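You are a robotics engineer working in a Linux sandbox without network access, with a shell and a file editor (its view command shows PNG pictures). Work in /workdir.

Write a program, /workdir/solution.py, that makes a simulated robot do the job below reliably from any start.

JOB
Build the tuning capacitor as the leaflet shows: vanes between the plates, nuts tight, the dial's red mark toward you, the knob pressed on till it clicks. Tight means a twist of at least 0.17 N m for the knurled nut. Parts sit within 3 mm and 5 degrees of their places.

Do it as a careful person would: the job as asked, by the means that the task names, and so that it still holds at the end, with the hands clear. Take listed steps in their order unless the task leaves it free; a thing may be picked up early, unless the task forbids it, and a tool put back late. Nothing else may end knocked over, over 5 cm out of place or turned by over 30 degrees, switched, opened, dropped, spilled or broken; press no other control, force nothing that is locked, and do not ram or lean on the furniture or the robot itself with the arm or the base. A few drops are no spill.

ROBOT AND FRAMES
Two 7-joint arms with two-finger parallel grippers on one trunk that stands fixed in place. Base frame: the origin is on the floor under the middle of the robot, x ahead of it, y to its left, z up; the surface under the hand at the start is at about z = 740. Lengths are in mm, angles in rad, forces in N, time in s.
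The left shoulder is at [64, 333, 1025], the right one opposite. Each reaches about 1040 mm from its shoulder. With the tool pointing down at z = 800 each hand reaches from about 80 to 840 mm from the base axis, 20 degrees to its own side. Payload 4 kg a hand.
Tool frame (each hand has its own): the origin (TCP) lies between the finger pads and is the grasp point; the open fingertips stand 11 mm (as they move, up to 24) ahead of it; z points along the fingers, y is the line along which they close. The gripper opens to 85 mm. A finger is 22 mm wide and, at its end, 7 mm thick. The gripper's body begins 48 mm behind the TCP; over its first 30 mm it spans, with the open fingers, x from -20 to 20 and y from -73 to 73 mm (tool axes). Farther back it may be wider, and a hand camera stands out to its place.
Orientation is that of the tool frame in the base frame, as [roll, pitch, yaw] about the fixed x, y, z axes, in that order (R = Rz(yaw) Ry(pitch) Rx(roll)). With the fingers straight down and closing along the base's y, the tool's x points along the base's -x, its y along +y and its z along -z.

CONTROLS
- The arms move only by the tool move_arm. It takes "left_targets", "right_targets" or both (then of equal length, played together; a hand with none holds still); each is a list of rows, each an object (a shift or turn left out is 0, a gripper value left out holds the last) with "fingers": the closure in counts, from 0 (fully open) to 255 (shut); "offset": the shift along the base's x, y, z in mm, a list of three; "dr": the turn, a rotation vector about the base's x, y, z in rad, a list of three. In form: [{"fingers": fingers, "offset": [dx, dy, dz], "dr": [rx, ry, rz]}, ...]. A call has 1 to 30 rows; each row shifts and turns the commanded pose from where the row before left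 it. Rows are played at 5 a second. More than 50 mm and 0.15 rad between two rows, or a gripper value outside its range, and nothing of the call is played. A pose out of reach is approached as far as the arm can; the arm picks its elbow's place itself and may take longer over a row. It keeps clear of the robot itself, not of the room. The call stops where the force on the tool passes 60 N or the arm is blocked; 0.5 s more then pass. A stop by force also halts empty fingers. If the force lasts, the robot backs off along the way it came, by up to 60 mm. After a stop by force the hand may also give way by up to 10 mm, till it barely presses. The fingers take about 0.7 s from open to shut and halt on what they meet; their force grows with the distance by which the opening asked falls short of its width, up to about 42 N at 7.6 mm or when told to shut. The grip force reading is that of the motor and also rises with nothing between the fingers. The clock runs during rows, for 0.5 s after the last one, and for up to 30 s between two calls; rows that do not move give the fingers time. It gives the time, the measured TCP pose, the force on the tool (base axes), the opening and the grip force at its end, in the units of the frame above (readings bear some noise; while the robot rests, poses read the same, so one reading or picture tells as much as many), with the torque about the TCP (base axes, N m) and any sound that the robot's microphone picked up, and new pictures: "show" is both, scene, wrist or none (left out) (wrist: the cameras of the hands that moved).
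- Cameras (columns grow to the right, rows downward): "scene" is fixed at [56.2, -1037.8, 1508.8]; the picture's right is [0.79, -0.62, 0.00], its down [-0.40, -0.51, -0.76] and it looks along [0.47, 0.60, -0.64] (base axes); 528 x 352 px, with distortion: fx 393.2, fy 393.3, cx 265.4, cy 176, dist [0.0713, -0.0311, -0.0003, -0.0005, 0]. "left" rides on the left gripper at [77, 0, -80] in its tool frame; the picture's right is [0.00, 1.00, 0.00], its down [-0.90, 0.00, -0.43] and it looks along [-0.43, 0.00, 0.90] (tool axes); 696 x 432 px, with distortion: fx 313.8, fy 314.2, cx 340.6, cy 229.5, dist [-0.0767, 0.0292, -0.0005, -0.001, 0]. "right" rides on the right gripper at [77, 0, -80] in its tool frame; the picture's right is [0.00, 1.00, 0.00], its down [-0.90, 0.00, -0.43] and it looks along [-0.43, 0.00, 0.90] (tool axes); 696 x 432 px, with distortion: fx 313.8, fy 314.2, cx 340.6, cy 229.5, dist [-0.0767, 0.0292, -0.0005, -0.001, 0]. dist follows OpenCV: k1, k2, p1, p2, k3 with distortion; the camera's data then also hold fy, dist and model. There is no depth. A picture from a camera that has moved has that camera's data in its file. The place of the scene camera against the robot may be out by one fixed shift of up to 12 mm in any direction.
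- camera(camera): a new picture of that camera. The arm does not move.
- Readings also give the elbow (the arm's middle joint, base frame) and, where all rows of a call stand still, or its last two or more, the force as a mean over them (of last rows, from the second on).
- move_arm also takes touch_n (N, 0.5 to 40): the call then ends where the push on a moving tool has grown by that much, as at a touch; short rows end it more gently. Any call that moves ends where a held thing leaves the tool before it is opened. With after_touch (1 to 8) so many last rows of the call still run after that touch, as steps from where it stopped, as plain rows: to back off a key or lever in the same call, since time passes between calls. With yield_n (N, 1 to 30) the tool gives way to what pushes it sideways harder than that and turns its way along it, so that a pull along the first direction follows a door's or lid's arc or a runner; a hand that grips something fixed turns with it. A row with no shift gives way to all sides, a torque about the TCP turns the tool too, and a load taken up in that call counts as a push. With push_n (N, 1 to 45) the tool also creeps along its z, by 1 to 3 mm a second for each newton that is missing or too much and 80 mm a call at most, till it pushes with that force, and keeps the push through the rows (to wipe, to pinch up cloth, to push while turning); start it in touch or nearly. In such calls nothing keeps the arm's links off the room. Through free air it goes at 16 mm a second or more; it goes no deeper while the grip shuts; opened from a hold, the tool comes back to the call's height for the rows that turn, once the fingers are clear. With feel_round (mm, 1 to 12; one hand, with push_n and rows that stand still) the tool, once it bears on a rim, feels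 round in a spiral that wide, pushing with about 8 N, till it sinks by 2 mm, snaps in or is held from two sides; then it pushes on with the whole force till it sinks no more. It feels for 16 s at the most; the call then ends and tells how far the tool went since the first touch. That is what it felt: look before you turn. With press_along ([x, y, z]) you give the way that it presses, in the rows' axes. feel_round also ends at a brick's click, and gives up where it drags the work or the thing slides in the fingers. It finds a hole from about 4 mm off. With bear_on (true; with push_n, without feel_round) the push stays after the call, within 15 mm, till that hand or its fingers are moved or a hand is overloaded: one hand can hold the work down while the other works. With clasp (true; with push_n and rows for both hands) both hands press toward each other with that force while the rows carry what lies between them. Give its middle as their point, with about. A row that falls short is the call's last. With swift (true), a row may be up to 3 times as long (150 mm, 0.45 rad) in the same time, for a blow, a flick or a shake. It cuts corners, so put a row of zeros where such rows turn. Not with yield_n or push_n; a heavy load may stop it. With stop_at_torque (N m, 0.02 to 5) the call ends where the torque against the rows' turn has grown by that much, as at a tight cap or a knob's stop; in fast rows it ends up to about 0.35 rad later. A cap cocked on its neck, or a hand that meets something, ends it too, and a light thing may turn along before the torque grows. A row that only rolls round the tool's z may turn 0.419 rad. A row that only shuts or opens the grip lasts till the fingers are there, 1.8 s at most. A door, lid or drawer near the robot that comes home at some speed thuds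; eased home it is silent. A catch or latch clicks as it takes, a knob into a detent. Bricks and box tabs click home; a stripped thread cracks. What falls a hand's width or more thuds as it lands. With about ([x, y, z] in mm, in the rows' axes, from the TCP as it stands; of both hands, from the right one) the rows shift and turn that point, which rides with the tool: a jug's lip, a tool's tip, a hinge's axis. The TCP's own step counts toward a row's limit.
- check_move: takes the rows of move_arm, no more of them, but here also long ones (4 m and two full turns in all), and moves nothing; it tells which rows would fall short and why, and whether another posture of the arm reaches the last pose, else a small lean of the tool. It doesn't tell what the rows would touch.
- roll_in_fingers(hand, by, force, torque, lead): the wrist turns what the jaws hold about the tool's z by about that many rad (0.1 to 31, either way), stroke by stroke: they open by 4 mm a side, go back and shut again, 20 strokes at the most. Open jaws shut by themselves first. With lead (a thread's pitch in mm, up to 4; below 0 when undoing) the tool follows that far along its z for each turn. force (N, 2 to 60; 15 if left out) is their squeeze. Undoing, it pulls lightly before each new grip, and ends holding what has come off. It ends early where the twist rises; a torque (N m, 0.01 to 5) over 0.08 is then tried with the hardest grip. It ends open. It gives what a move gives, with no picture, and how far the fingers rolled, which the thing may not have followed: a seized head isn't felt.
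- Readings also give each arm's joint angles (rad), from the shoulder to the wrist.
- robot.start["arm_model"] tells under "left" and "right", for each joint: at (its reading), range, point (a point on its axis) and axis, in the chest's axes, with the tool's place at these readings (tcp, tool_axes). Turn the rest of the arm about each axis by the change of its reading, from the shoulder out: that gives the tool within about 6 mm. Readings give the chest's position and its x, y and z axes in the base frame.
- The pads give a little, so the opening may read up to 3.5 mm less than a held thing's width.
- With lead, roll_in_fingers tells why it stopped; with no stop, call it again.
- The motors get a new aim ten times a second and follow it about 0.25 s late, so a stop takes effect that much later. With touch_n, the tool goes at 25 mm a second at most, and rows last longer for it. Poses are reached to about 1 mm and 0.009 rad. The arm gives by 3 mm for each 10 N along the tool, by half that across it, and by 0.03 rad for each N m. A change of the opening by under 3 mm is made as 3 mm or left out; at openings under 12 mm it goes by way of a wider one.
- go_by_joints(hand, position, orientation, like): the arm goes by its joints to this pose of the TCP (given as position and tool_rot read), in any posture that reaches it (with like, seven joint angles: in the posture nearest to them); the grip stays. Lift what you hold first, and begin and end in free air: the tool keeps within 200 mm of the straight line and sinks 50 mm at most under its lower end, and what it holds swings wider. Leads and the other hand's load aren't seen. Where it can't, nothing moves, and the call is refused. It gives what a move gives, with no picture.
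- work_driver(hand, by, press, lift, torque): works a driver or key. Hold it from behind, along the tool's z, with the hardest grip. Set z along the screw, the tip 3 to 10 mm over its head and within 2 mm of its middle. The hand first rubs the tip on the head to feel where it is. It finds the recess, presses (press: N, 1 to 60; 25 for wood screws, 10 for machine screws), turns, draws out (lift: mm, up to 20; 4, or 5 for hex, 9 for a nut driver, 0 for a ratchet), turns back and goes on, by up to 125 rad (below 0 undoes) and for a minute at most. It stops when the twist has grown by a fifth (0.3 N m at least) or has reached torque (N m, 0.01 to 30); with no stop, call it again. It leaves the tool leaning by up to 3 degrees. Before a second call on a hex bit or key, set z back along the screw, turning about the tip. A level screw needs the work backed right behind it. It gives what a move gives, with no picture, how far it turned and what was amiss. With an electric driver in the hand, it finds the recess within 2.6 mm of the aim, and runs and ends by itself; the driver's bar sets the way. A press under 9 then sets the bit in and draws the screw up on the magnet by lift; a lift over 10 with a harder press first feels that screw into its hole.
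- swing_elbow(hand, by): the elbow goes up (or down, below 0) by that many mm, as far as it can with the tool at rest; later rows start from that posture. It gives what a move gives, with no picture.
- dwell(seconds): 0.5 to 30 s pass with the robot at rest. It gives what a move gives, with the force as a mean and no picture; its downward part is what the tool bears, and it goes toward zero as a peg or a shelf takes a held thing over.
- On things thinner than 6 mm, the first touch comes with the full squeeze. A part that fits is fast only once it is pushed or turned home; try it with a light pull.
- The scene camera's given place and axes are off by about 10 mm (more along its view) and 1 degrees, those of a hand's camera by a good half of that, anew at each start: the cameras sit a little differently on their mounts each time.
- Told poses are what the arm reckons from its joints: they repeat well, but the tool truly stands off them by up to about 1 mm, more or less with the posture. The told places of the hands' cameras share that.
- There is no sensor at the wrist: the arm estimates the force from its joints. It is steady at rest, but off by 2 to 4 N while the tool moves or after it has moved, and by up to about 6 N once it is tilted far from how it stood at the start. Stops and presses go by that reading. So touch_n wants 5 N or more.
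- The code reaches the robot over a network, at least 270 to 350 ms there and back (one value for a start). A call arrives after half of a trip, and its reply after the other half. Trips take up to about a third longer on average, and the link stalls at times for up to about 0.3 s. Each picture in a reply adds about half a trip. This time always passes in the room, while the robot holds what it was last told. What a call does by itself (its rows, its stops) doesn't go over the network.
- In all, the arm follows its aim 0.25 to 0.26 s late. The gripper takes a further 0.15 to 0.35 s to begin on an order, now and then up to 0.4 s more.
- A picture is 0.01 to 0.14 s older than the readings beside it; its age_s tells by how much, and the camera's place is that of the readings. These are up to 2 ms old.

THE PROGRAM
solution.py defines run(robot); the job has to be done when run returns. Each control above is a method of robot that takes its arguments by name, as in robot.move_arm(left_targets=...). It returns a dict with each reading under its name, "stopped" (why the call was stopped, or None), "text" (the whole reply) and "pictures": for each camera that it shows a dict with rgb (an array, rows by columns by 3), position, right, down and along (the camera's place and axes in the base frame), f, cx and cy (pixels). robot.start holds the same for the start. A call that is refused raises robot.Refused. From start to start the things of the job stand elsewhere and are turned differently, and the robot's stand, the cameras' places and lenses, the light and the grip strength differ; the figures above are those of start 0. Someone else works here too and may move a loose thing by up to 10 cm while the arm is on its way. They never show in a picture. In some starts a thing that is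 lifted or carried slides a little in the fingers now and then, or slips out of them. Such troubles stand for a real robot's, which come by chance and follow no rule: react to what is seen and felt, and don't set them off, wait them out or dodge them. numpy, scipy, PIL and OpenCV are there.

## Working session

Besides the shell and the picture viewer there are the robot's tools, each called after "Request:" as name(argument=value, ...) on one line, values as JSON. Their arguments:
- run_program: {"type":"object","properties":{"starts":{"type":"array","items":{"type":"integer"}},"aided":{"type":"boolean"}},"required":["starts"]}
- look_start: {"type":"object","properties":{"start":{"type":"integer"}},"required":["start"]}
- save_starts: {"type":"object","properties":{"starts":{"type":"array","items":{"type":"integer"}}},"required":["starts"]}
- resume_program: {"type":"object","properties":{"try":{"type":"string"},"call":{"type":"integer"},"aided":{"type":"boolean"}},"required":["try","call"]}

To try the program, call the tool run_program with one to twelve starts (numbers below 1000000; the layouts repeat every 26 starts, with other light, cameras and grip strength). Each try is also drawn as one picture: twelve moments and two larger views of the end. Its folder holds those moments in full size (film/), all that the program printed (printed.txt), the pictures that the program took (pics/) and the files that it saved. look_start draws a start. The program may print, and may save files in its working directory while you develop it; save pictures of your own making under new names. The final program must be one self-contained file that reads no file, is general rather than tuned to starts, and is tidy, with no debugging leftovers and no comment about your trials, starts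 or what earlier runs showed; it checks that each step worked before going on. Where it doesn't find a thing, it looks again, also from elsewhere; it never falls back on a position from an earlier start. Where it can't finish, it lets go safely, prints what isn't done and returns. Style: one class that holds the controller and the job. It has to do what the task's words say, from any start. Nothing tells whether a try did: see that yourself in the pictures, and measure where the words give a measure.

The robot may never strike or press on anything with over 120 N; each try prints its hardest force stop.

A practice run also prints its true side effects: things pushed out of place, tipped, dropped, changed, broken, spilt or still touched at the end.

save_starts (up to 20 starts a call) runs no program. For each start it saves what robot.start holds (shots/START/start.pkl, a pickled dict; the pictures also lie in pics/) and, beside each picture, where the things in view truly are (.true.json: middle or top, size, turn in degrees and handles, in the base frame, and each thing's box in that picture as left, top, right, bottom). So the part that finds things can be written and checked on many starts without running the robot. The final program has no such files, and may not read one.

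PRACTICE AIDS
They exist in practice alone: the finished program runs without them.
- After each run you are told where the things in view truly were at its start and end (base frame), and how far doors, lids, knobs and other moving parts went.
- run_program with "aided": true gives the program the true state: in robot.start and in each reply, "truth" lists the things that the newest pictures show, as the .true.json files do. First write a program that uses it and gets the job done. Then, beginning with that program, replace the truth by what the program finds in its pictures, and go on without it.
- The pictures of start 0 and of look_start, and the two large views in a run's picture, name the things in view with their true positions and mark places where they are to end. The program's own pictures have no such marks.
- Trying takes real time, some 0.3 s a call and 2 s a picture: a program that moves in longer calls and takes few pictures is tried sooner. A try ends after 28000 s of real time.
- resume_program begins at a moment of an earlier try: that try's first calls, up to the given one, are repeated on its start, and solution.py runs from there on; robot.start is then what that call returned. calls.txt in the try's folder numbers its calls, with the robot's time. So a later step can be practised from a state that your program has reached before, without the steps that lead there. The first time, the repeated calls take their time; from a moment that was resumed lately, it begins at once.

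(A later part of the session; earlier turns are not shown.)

```bash
cd /workdir; ls -R runs/004_start0 | head -90; cat runs/004_start0/calls.txt; grep -n "reach\|right_position\|stopped" runs/004_start0/printed.txt
```

```text
runs/004_start0:
base0.pkl
base0.png
base1.pkl
base1.png
base2.pkl
base2.png
base3.pkl
base3.png
bridge.pkl
bridge.png
calls.txt
dial.pkl
dial.png
film
film.png
knob.pkl
knob.png
leaf0.pkl
leaf0.png
leaf00.pkl
leaf00.png
leaf01.pkl
leaf01.png
leaf10.pkl
leaf10.png
leaf11.pkl
leaf11.png
leaf20.pkl
leaf20.png
leaf21.pkl
leaf21.png
nut.pkl
nut.png
pics
plate.pkl
plate.png
printed.txt
solution.py
vane.pkl
vane.png

runs/004_start0/film:
00_0s.png
01_6s.png
02_6s.png
03_12s.png
04_18s.png
05_24s.png
06_24s.png
07_29s.png
08_35s.png
09_41s.png
10_41s.png
11_42s.png

runs/004_start0/pics:
000_left.json
000_left.png
000_right.json
000_right.png
000_scene.json
000_scene.png
002_right.json
002_right.png
004_right.json
004_right.png
007_right.json
007_right.png
009_right.json
009_right.png
011_right.json
011_right.png
014_right.json
014_right.png
016_right.json
016_right.png
018_right.json
018_right.png
021_right.json
021_right.png
023_right.json
023_right.png
025_right.json
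025_right.png
028_right.json
028_right.png
031_right.json
031_right.png
033_right.json
1 2.1 s move_arm
2 2.5 s camera
3 4.4 s move_arm
4 4.8 s camera
5 6.2 s move_arm
6 6.5 s camera
7 8.4 s move_arm
8 8.7 s camera
9 10.2 s move_arm
10 10.5 s camera
11 12.3 s move_arm
12 12.7 s camera
13 14.1 s move_arm
14 14.4 s camera
15 16.6 s move_arm
16 16.9 s camera
17 18.4 s move_arm
18 18.7 s camera
19 20.3 s move_arm
20 20.6 s camera
21 23.2 s move_arm
22 23.5 s camera
23 26.1 s move_arm
24 26.4 s camera
25 28.7 s move_arm
26 29.0 s camera
27 32.4 s move_arm
28 32.7 s camera
29 34.5 s move_arm
30 34.9 s camera
31 37.1 s move_arm
32 37.4 s camera
33 41.3 s move_arm
34 41.6 s camera
11:right_position: [560.1, -540.5, 950.6]
31:right_position: [680.2, -438.7, 929.4]
51:right_position: [650.3, -439.5, 861.0]
71:right_position: [679.6, -539.8, 929.9]
91:right_position: [650.2, -540.3, 861.2]
111:right_position: [679.9, -639.6, 929.6]
131:right_position: [650.6, -639.7, 860.7]
151:right_position: [540.7, -520.4, 950.5]
171:right_position: [540.1, -519.6, 880.2]
191:right_position: [470.3, -519.6, 820.9]
211:right_position: [470.6, -520.4, 800.7]
231:right_position: [419.2, -496.6, 790.2]
251:right_position: [351.3, -305.2, 790.2]
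271:right_position: [352.3, -600.9, 790.2]
291:right_position: [400.7, -717.1, 790.2]
311:right_position: [605.7, -721.1, 789.8]
331:right_position: [650.2, -766.9, 790.0]
339:right hand out of reach, approached as far as the arm can: row 3 (row 3: joint 4 at its end (1 is at the shoulder); short by 21.0 mm and 0.0 rad)
```

View /workdir/runs/004_start0/film.png

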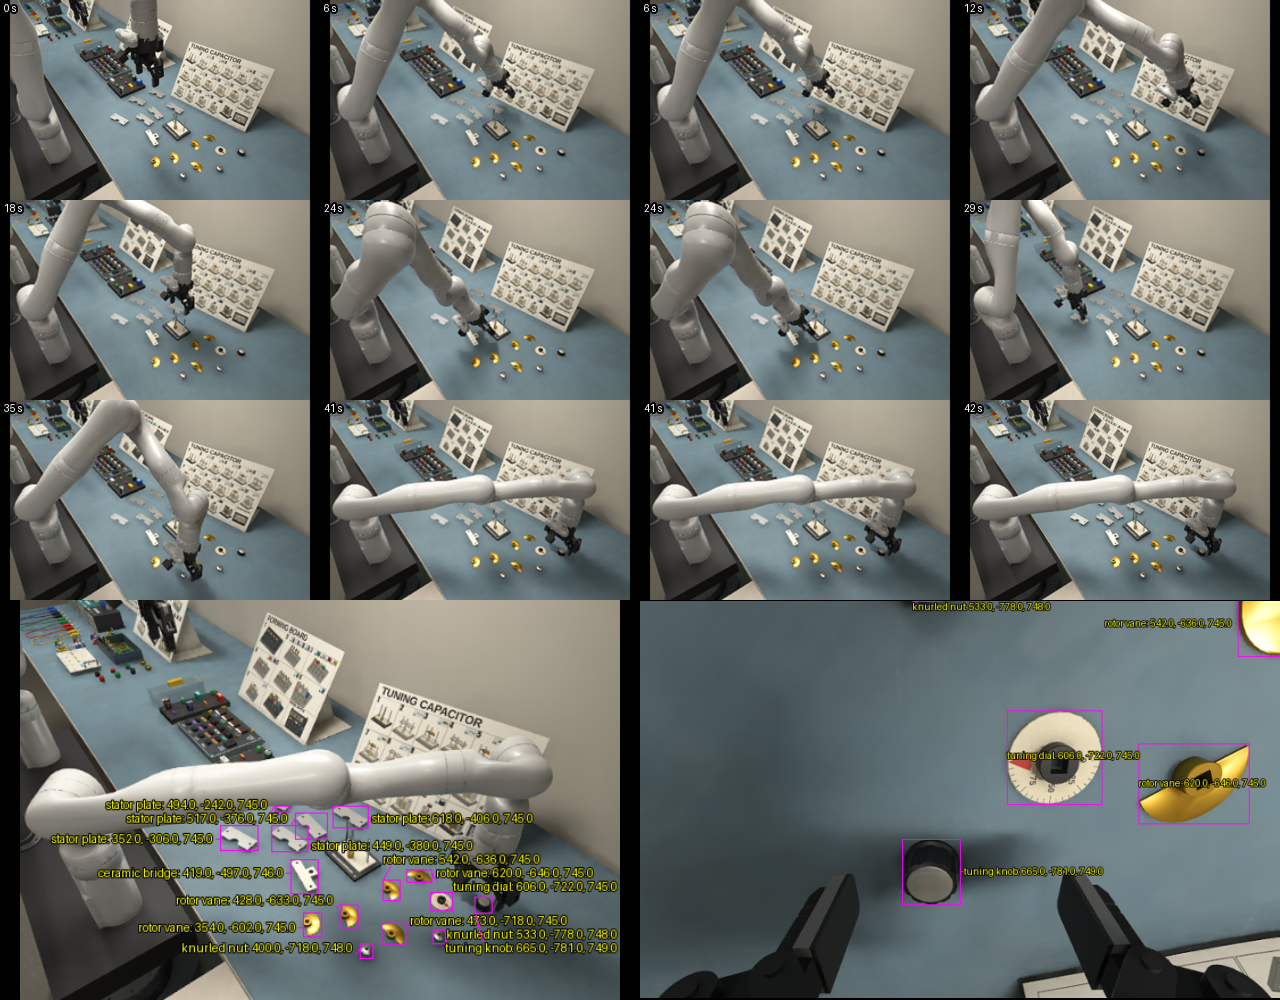

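```bash
cd /workdir; cat > tile.py <<'E'
import sys,numpy as np,cv2
# tile.py out ncol scale files
out,nc,sc=sys.argv[1],int(sys.argv[2]),float(sys.argv[3])
ims=[cv2.imread(f) for f in sys.argv[4:]]
ims=[cv2.resize(i,None,fx=sc,fy=sc,interpolation=cv2.INTER_CUBIC if sc>1 else cv2.INTER_AREA) for i in ims]
h=max(i.shape[0] for i in ims); w=max(i.shape[1] for i in ims)
ims=[cv2.copyMakeBorder(i,0,h-i.shape[0],0,w-i.shape[1],cv2.BORDER_CONSTANT) for i in ims]
while len(ims)%nc: ims.append(ims[0]*0)
cv2.imwrite(out,np.vstack([np.hstack(ims[i:i+nc]) for i in range(0,len(ims),nc)]))
E
cd runs/004_start0; python3 ../../tile.py ../../tmp/a.png 2 1.4 leaf00.png leaf20.png leaf01.png leaf21.png leaf10.png leaf11.png; python3 ../../tile.py ../../tmp/b.png 2 1.4 base0.png base1.png base2.png base3.png bridge.png plate.png;python3 ../../tile.py ../../tmp/c.png 2 1.4 vane.png nut.png dial.png knob.png
```

```text
(no output)
```

View /workdir/tmp/a.png

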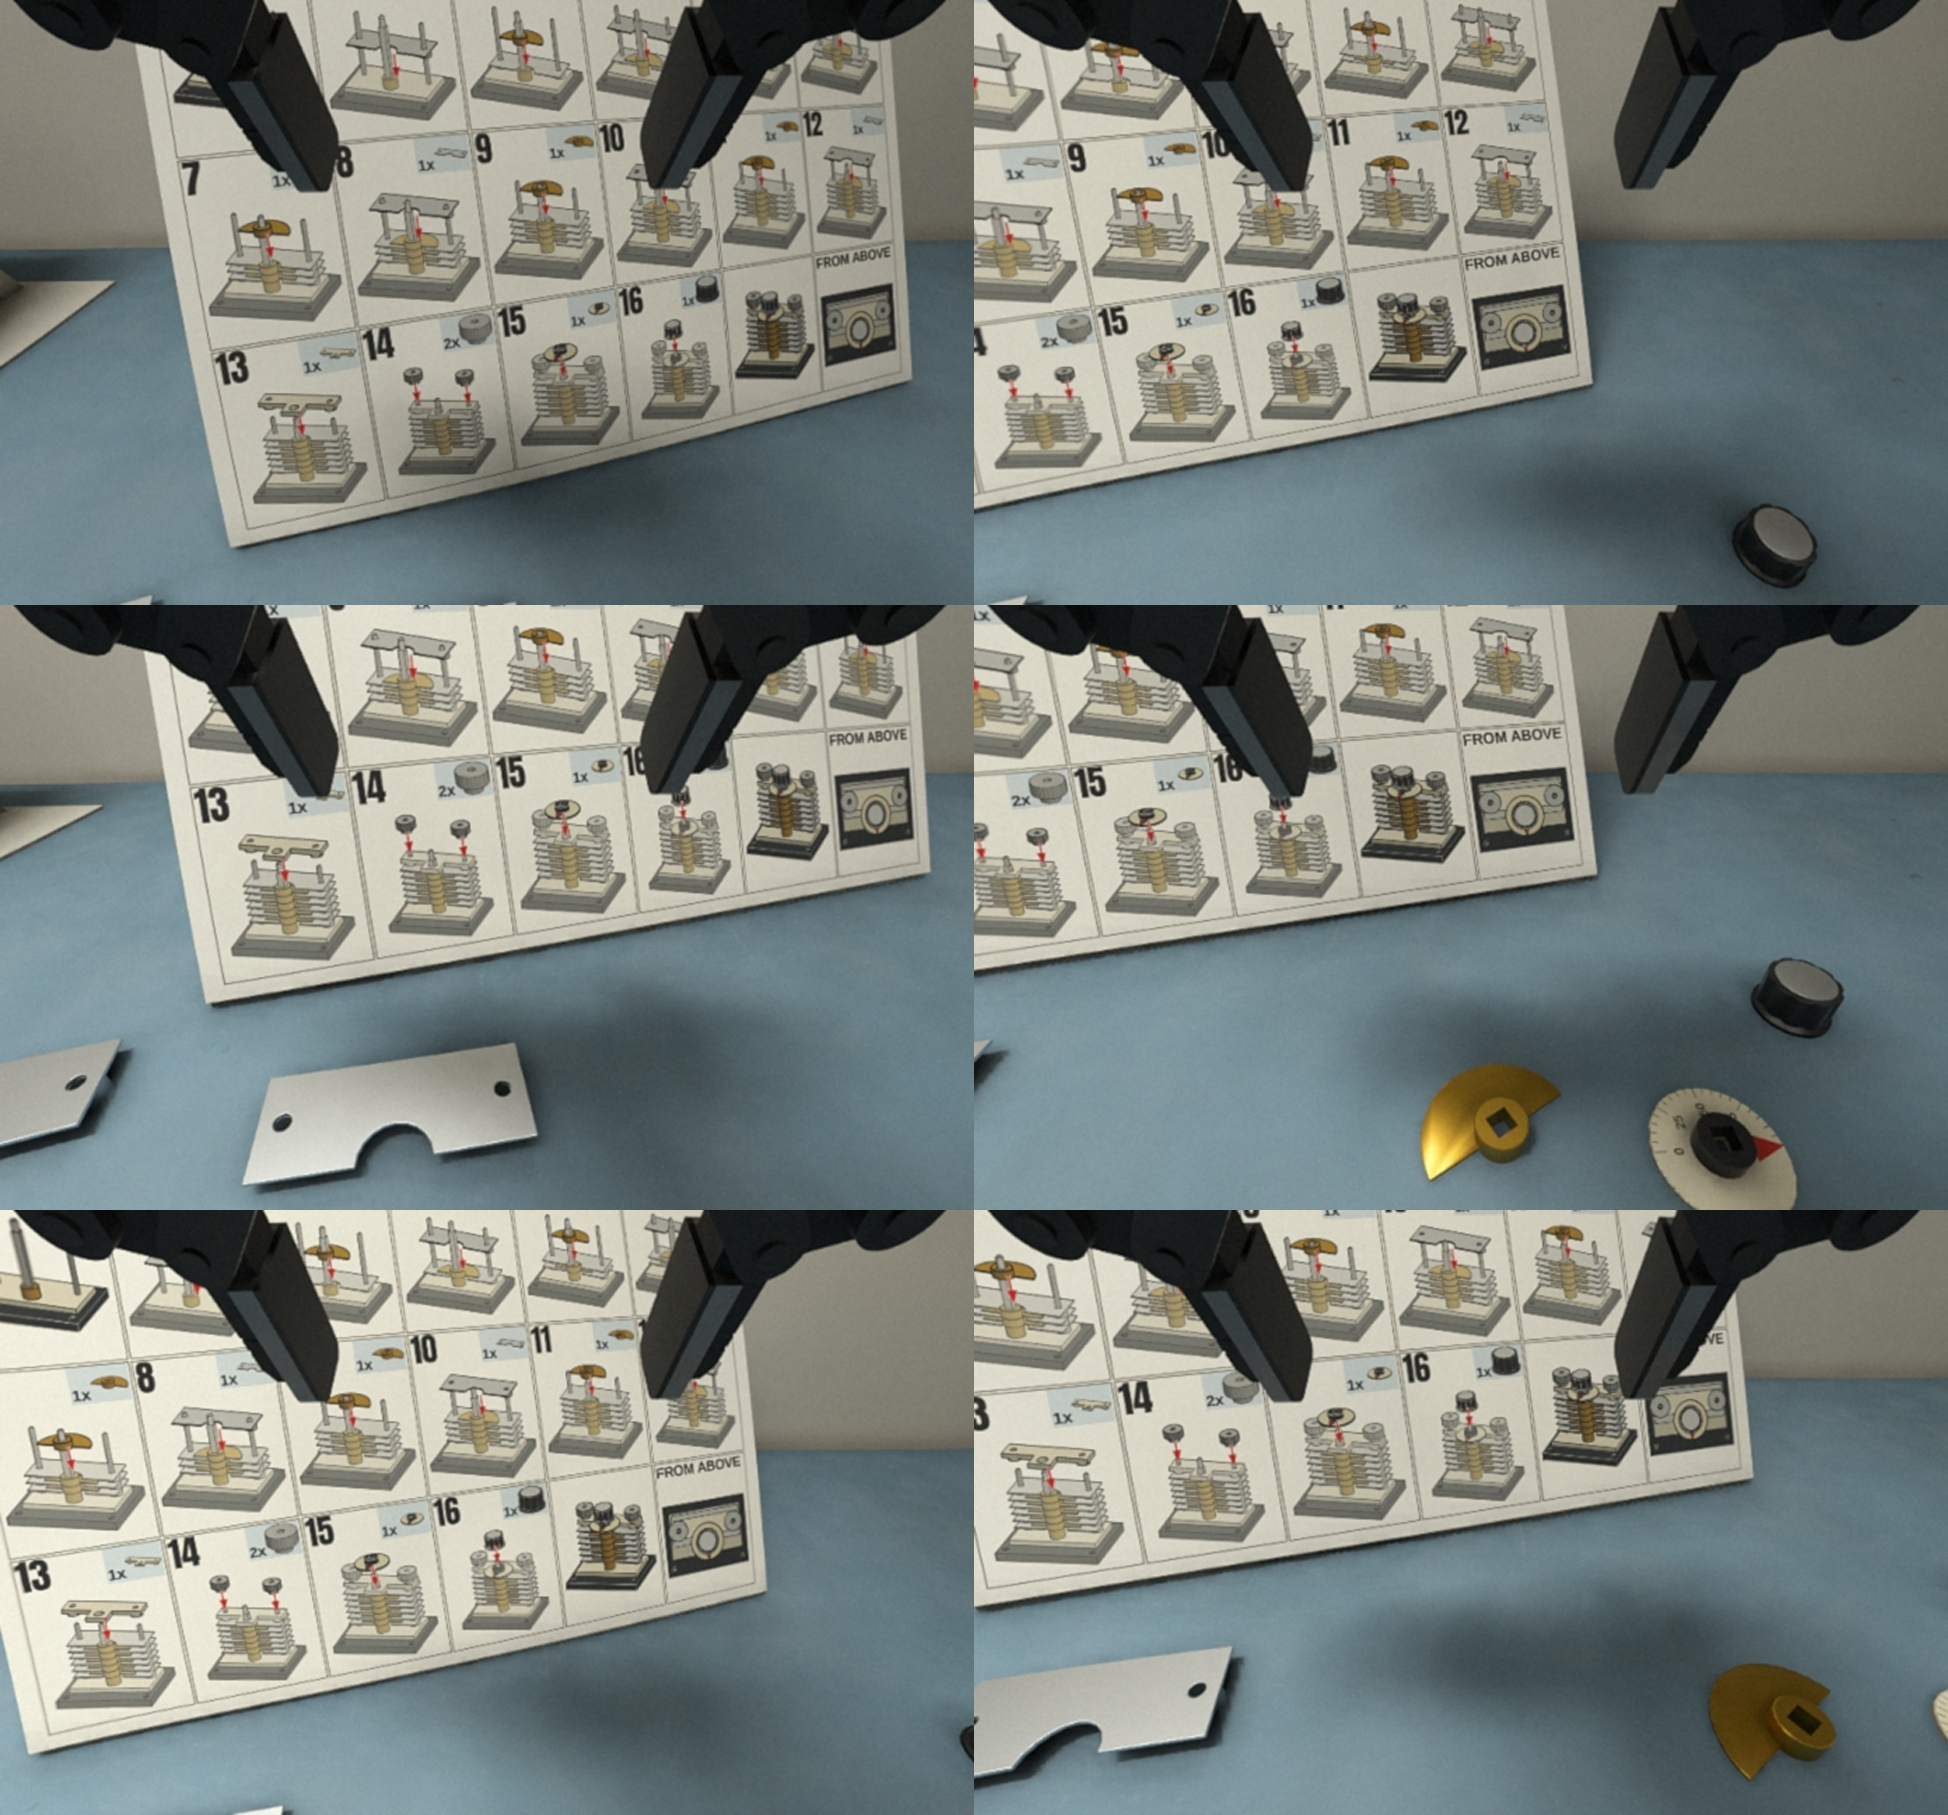

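View /workdir/tmp/b.png

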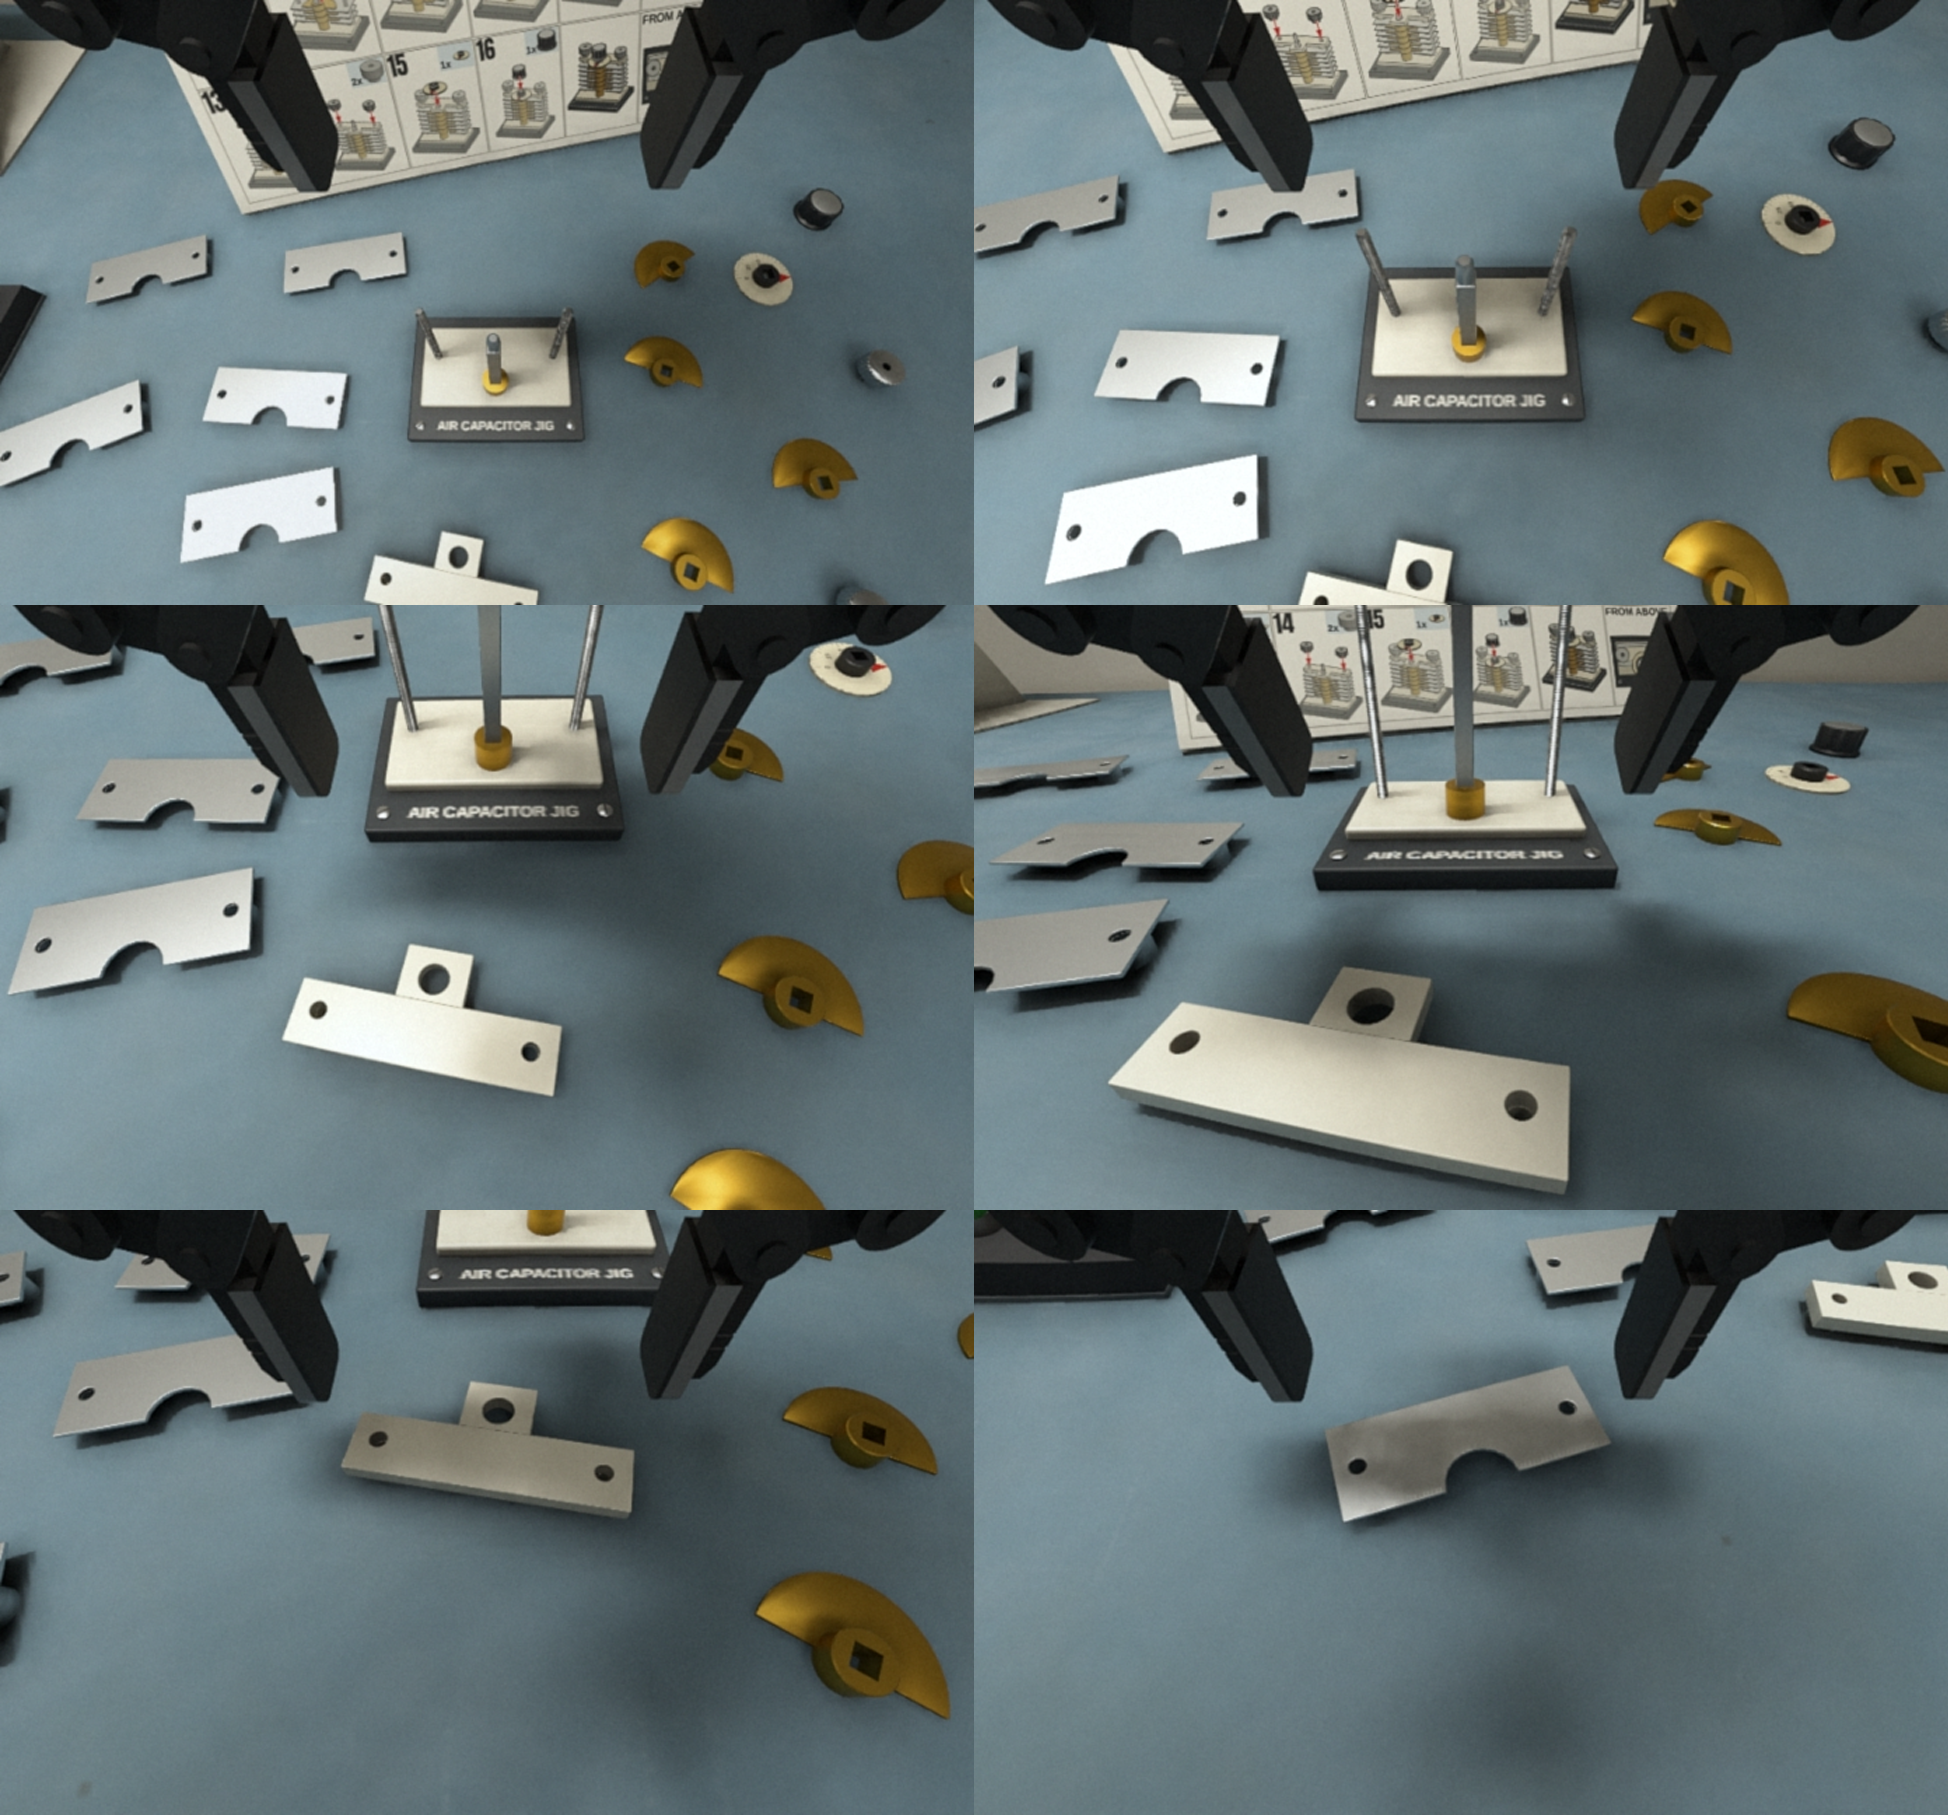

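View /workdir/tmp/c.png

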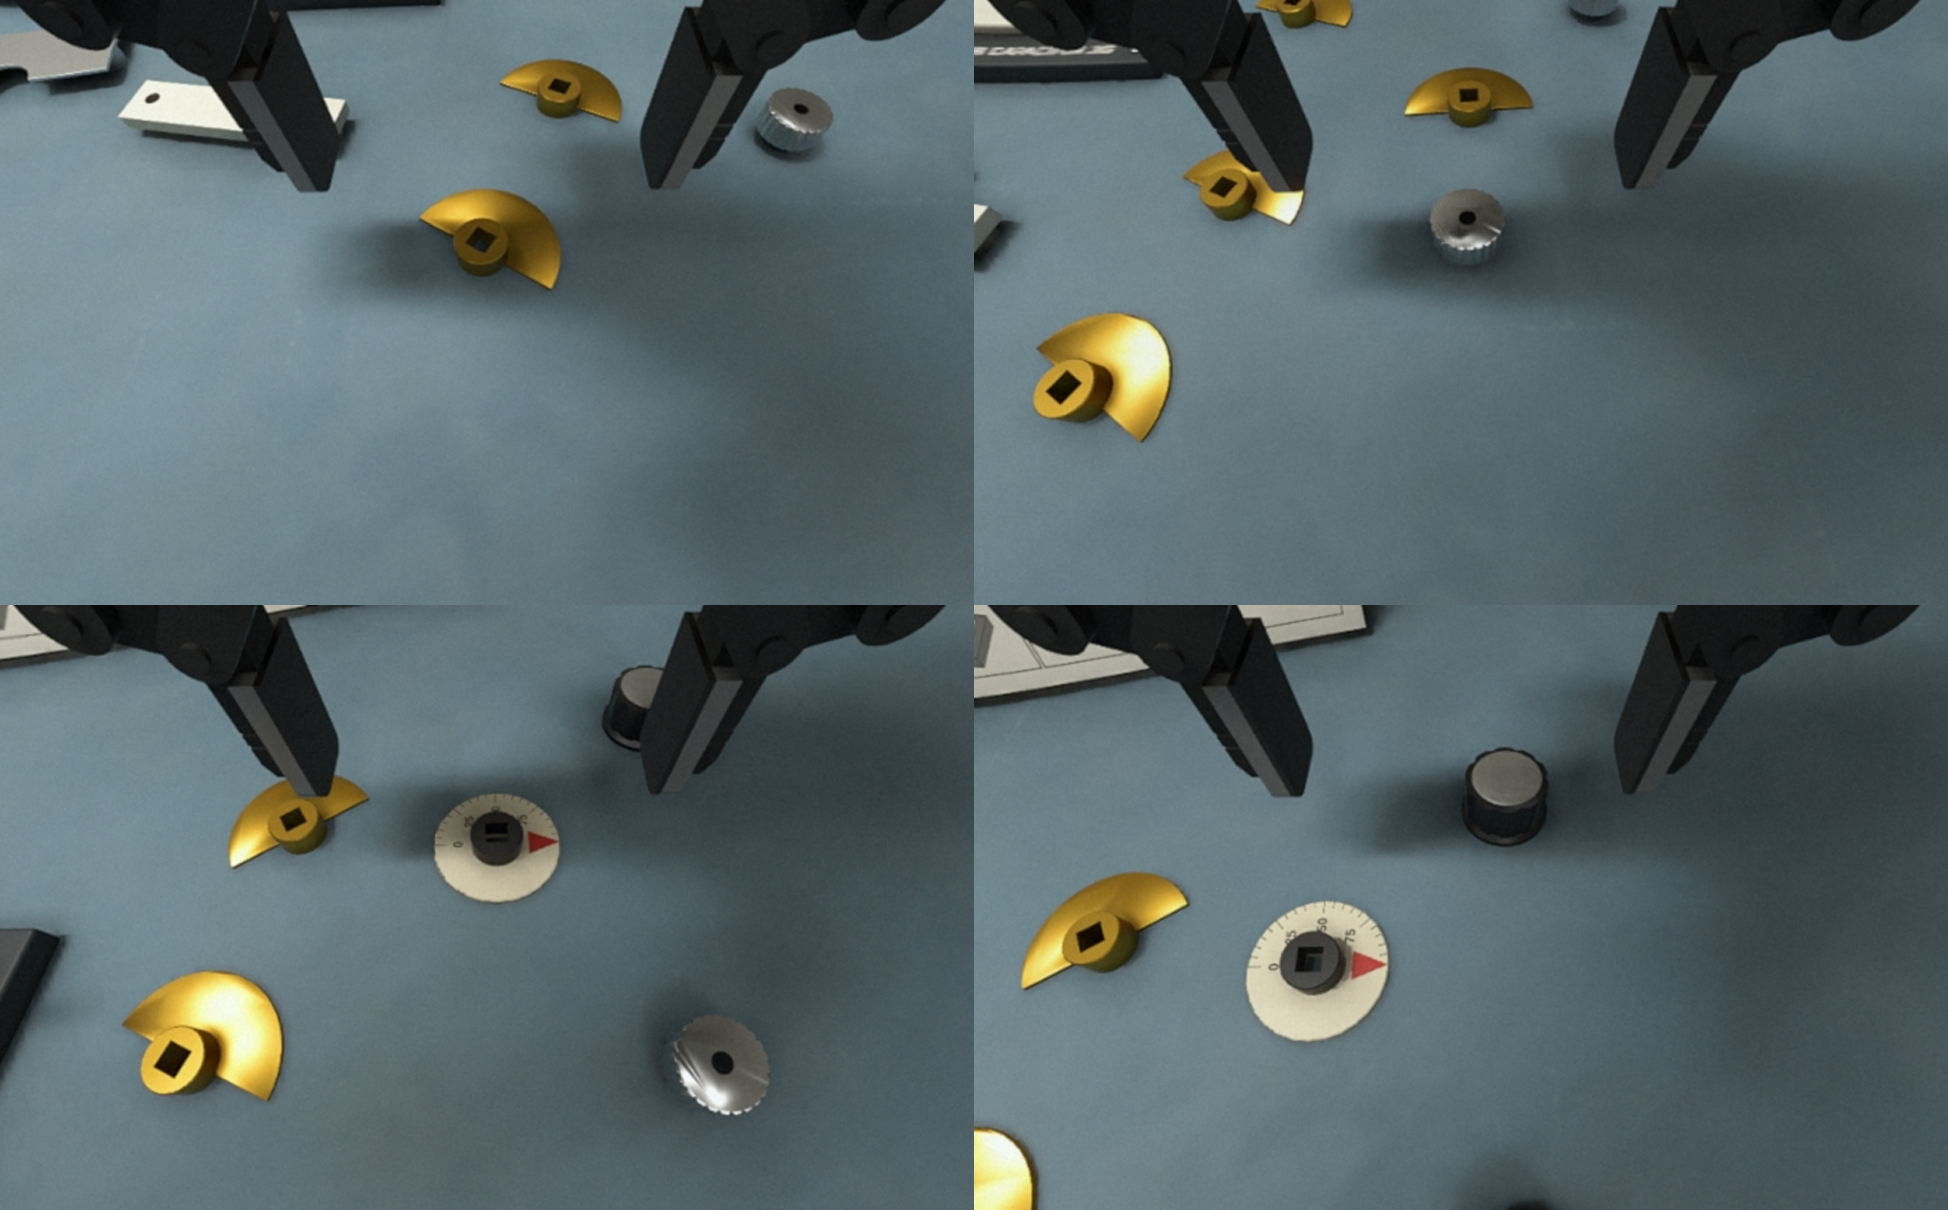

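```bash
cd /workdir; cat > stats.py <<'E'
import json,glob,numpy as np,pickle,collections
al=collections.defaultdict(list)
for s in range(26):
    th={}
    for f in glob.glob(f'shots/{s}/pics/*.true.json'):
        for t in json.load(open(f))['things']: th[(t['name'],tuple(t['centre']))]=t
    d=pickle.load(open(f'shots/{s}/start.pkl','rb'))
    c=collections.Counter(k[0] for k in th)
    P=np.array([t['centre'] for t in th.values()])
    D=np.linalg.norm(P[:,None,:2]-P[None,:,:2],axis=2)+np.eye(len(P))*999
    print(s,len(th),'z',{t['foot_top_z'][0] for t in th.values()},'mind %.0f'%D.min(),'reach %.0f %.0f'%(np.hypot(P[:,0]-60,P[:,1]+333).min(),np.hypot(P[:,0]-60,P[:,1]+333).max()),d['right_position'],d['right_tool_rot'],d['left_position'],d['pictures']['right']['f'],d['right_joint angles'][-1], d['chest position'])
    for t in th.values(): al[t['name']].append(t['centre'][:2]+[t['yaw']]+t['size']+[t['tilt']])
for k,v in al.items():
    v=np.array(v); print(k,v.min(0),v.max(0)); print('   ',np.sort(v[:,2]).astype(int)[::max(1,len(v)//26)])
E
python3 stats.py; python3 -c "
import cv2
a=cv2.imread('runs/004_start0/base1.png')[140:320,240:470]
b=cv2.imread('runs/004_start0/leaf21.png')[70:250,230:460]
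import numpy as np
cv2.imwrite('tmp/a.png',cv2.resize(np.hstack([a,b]),None,fx=4,fy=4,interpolation=cv2.INTER_CUBIC))"
```

```text
0 16 z {740.0} mind 68 reach 293 753 [376.2, -531.5, 1107.6] [-3.141, 0.0, 3.142] [376.3, -2.2, 1125.7] 313.8 -2.47 [-0.1, 0.0, 1024.8]
1 16 z {740.0} mind 59 reach 319 715 [404.4, -479.1, 1101.1] [3.141, 0.0, 3.14] [369.0, -73.5, 1131.4] 313.8 -2.613 [-0.0, -0.0, 1024.8]
2 16 z {740.0} mind 61 reach 347 684 [475.5, -579.8, 1026.0] [-3.142, 0.002, -3.141] [371.9, -56.2, 1128.0] 313.8 -2.368 [0.3, -0.1, 1024.9]
3 16 z {740.0} mind 66 reach 341 751 [374.9, -524.3, 1062.9] [3.139, 0.0, -3.14] [543.1, -29.5, 1068.0] 313.8 -2.477 [-0.1, 0.1, 1024.8]
4 16 z {740.0} mind 72 reach 348 796 [424.7, -460.7, 1085.2] [-3.142, 0.002, -3.14] [375.9, -3.3, 1107.1] 313.8 -2.576 [0.1, -0.1, 1024.8]
5 16 z {740.0} mind 69 reach 377 721 [448.3, -592.5, 1043.4] [3.141, 0.0, 3.142] [374.8, -31.4, 1105.0] 313.8 -2.346 [-0.1, -0.0, 1024.9]
6 16 z {740.0} mind 71 reach 391 729 [359.6, -527.6, 1078.3] [3.141, 0.0, -3.14] [376.2, -11.5, 1036.8] 313.8 -2.487 [0.1, -0.1, 1024.8]
7 16 z {740.0} mind 68 reach 426 729 [350.0, -525.3, 1021.9] [-3.141, 0.0, -3.141] [455.9, -59.6, 1131.3] 313.8 -2.463 [0.1, -0.2, 1024.8]
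8 16 z {740.0} mind 65 reach 435 795 [392.9, -432.7, 1131.3] [-3.142, 0.0, -3.141] [455.6, -61.2, 1131.2] 313.8 -2.756 [-0.1, 0.2, 1024.7]
9 16 z {740.0} mind 72 reach 368 733 [430.5, -455.9, 1096.3] [3.142, 0.002, -3.141] [376.2, -13.3, 1101.7] 313.8 -2.569 [0.1, 0.1, 1024.9]
10 16 z {740.0} mind 63 reach 400 746 [300.4, -452.6, 1091.4] [-3.141, 0.0, -3.14] [538.9, -70.4, 1052.2] 313.8 -2.601 [0.0, 0.1, 1024.7]
11 16 z {740.0} mind 63 reach 361 669 [266.8, -374.3, 1102.6] [-3.141, 0.0, 3.141] [375.3, -24.7, 1026.4] 313.8 -2.398 [0.0, 0.0, 1024.7]
12 16 z {740.0} mind 74 reach 305 687 [385.3, -494.4, 1131.3] [3.141, 0.0, -3.14] [375.7, -16.0, 1097.3] 313.8 -2.609 [0.2, 0.0, 1024.7]
13 16 z {740.0} mind 71 reach 350 715 [391.2, -526.9, 1111.7] [-3.142, 0.0, -3.14] [454.2, -76.7, 1028.8] 313.8 -2.471 [0.1, -0.2, 1024.8]
14 16 z {740.0} mind 64 reach 398 714 [356.4, -553.3, 1080.8] [-3.141, 0.0, -3.141] [375.7, -23.0, 1001.6] 313.8 -2.424 [0.0, -0.0, 1024.7]
15 16 z {740.0} mind 64 reach 364 704 [380.1, -549.4, 1056.1] [-3.14, 0.002, -3.14] [540.9, -51.9, 1066.5] 313.8 -2.429 [-0.0, -0.0, 1024.8]
16 16 z {740.0} mind 63 reach 411 773 [435.4, -451.2, 1130.4] [3.142, 0.002, 3.141] [374.4, -36.8, 1094.4] 313.8 -2.574 [0.1, 0.1, 1024.7]
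17 16 z {740.0} mind 61 reach 358 676 [342.9, -516.8, 1119.9] [3.142, 0.0, 3.142] [542.4, -30.6, 1078.4] 313.8 -2.531 [0.0, -0.1, 1024.7]
18 16 z {740.0} mind 68 reach 371 724 [421.2, -464.2, 1065.7] [-3.142, 0.0, 3.141] [541.7, -41.8, 1086.3] 313.8 -2.559 [0.0, 0.2, 1024.7]
19 16 z {740.0} mind 65 reach 343 712 [538.8, -555.9, 1024.5] [-3.141, 0.002, -3.141] [455.0, -68.1, 1080.0] 313.8 -2.391 [0.1, -0.1, 1024.7]
20 16 z {740.0} mind 47 reach 320 711 [298.2, -454.3, 1085.6] [3.142, 0.0, -3.14] [375.3, -21.1, 1043.9] 313.8 -2.592 [-0.0, 0.1, 1024.7]
21 16 z {740.0} mind 56 reach 433 730 [442.5, -564.5, 1088.9] [-3.141, 0.0, -3.142] [374.4, -33.0, 1095.8] 313.8 -2.367 [-0.0, 0.1, 1025.0]
22 16 z {740.0} mind 77 reach 374 748 [341.7, -526.2, 1046.5] [-3.141, 0.0, -3.14] [542.6, -29.9, 1070.8] 313.8 -2.482 [0.0, 0.0, 1024.8]
23 16 z {740.0} mind 57 reach 408 790 [421.9, -483.9, 1104.5] [3.141, 0.0, -3.141] [543.2, -2.4, 1102.2] 313.8 -2.564 [0.1, 0.0, 1024.7]
24 16 z {740.0} mind 69 reach 391 671 [422.7, -463.2, 1091.0] [-3.14, 0.002, 3.142] [375.9, -19.8, 1054.9] 313.8 -2.564 [-0.2, -0.1, 1024.9]
25 16 z {740.0} mind 80 reach 417 766 [414.0, -513.7, 1112.1] [3.142, 0.0, 3.141] [373.7, -44.7, 1001.3] 313.8 -2.517 [0.1, -0.1, 1024.9]
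stator plate [ 352. -438. -152.   90.   36.    9.    0.] [ 766. -186.  177.   90.   36.    9.    0.]
    [-152 -120 -112 -107 -106 -103 -100  -96  -94  -92  -91  -91  -89  -87
  -85  -83  -81  -79  -76  -73  -69  -67  -61  -32   76  105]
rotor vane [ 354. -745. -130.   54.   36.    9.    0.] [ 733. -446.  172.   54.   36.    9.    0.]
    [-130 -120 -116 -111 -107 -102  -98  -96  -94  -92  -90  -90  -87  -85
  -85  -83  -82  -80  -75  -72  -70  -66  -63  -57    1   99]
ceramic bridge [ 325. -587. -166.   92.   41.   11.    0.] [ 714. -332.  132.   92.   41.   11.    0.]
    [-166 -156 -155 -140 -116 -115 -104 -102  -99  -85  -85  -85  -76  -76
  -46  -14   25   40   60   80   89  104  108  115  125  132]
tuning dial [ 575. -722. -113.   44.   44.    9.    0.] [ 738. -572.  141.   44.   44.    9.    0.]
    [-113  -90  -65  -42  -27  -25  -24  -19  -14  -13  -10   -8   -6   -3
   -3   -1    0    2    4    6    6   12   19   24  135  141]
knurled nut [ 377. -838. -175.   24.   24.   16.    0.] [ 704. -620.  170.   24.   24.   16.    0.]
    [-175 -155  -21   24   62   65   67   72   73   75   79   83   89   92
   95   97   99  102  103  109  112  115  117  120  127  127]
tuning knob [ 487. -781. -178.   28.   28.   18.    0.] [ 771. -627.  165.   28.   28.   18.    0.]
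    [-178 -124    3    5   20   32   59   65   67   68   77   80   80   81
   84   85   86   87  100  104  108  109  112  122  123  165]
```

View /workdir/tmp/a.png

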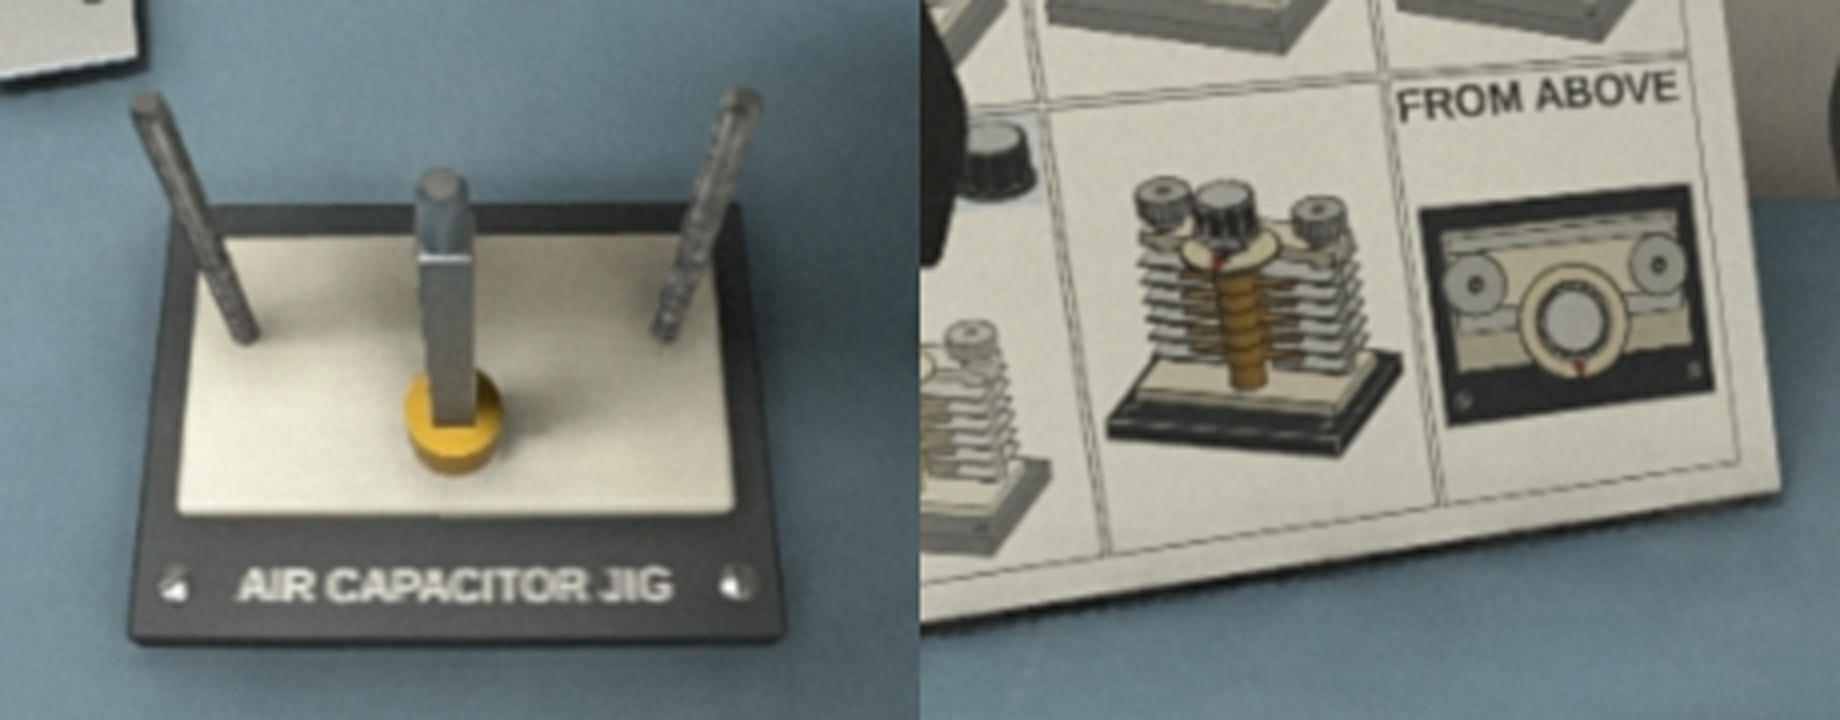

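```bash
cd /workdir; cat > explib.py <<'E'
import numpy as np, cv2, pickle
from scipy.spatial.transform import Rotation as Rot
DOWN=np.diag([-1.,1.,-1.])
Ry=lambda a:Rot.from_euler('y',a,degrees=True).as_matrix()
Rx=lambda a:Rot.from_euler('x',a,degrees=True).as_matrix()
Rz=lambda a:Rot.from_euler('z',a,degrees=True).as_matrix()
class J:
    def __init__(s,robot):
        s.r=robot; s.last=robot.start
        s.p=np.array(s.last['right_position'],float); s.R=Rot.from_euler('xyz',s.last['right_tool_rot']).as_matrix()
    def meas(s):
        return np.array(s.last['right_position'],float),Rot.from_euler('xyz',s.last['right_tool_rot']).as_matrix()
    def go(s,p,R=None,f=None,step=40,hold=0,**kw):
        if R is None: R=s.R
        d=np.array(p,float)-s.p; w=Rot.from_matrix(R@s.R.T).as_rotvec()
        n=int(max(1,np.ceil(np.linalg.norm(d)/step),np.ceil(np.linalg.norm(w)/0.14)))
        row={'offset':list(d/n),'dr':list(w/n)}
        if f is not None: row['fingers']=f
        rows=[row]*n+[{'offset':[0,0,0]}]*hold
        for i in range(0,len(rows),30):
            s.last=s.r.move_arm(right_targets=rows[i:i+30],**kw)
        s.p=np.array(p,float); s.R=R
        s.rep()
    def rep(s):
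        l=s.last; p,R=s.meas()
        print('t',l['t'],'p',p,'dp',np.round(p-s.p,1),'dr',np.round(Rot.from_matrix(R@s.R.T).as_rotvec()*57.3,2),'F',l['right_contact_force'],'M',l['right_moment'],'w',l['right_gripper_width'],l['right_grasp_force'],l['stopped'],[x for x in l['text'].split('\n') if not x.startswith(('left_','right_','chest','t:','right joints'))])
    def snap(s,name,cam='right'):
        o=s.r.camera(camera=cam)
        pic=o['pictures'][cam]
        pickle.dump((pic,{k:v for k,v in s.last.items() if k!='pictures'}),open(name+'.pkl','wb'))
        cv2.imwrite(name+'.png',pic['rgb'][::-1,::-1,::-1])
        return o
E
cat explib.py > solution.py; cat >> solution.py <<'E'
def run(robot):
    j=J(robot)
    C=np.array([545,-521,790.])
    def view(name,yaw,tilt,back,up):
        R=Rz(yaw)@Ry(-tilt)@DOWN
        j.go(C+Rz(yaw)@np.array([-back,0,0])+[0,0,up],R,hold=2); o=j.snap(name)
        return o
    o=view('j0',0,0,0,110); print(o.keys(),o['text'])
    view('j1',0,0,-40,100)
    view('j2',0,25,50,75)
    view('j3',0,45,60,40)
    j.go(C+[-40,0,120],DOWN)
    view('j4',45,0,20,90)
    view('j5',90,0,0,110)
    view('j6',90,0,30,85)
    view('j7',90,40,75,50)
    view('j8',135,0,20,100)
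    view('j9',180,0,20,100)
    view('j10',225,0,20,100)
    view('j11',270,0,20,100)
    view('j12',180,0,-30,140)
    view('j13',90,0,-30,140)
    view('j14',0,0,-30,140)
    # fingertip length
    j.go([270,-450,900],DOWN)
    for f in (0,100,150,200,255):
        j.go([270,-450,775],DOWN,f=f,hold=4)
        j.snap(f'f{f}')
        j.go([270,-450,745],DOWN,step=1.0,touch_n=8)
        j.p=j.meas()[0]
        j.go(j.p+[0,0,1]);j.go(j.p+[0,0,1]);j.go(j.p+[0,0,1])
    j.go([270,-450,800],DOWN)
    for k in range(6):
        j.go(j.p+[0.3,0,0],hold=1)
    for k in range(6):
        j.go(j.p+[0,0.3,0],hold=1)
    for k in range(6):
        j.go(j.p+[0,-0.3,0],hold=1)
    for k in range(4):
        j.go(j.p,Rx(0.2)@j.R,hold=1)
E
```

```text
(no output)
```

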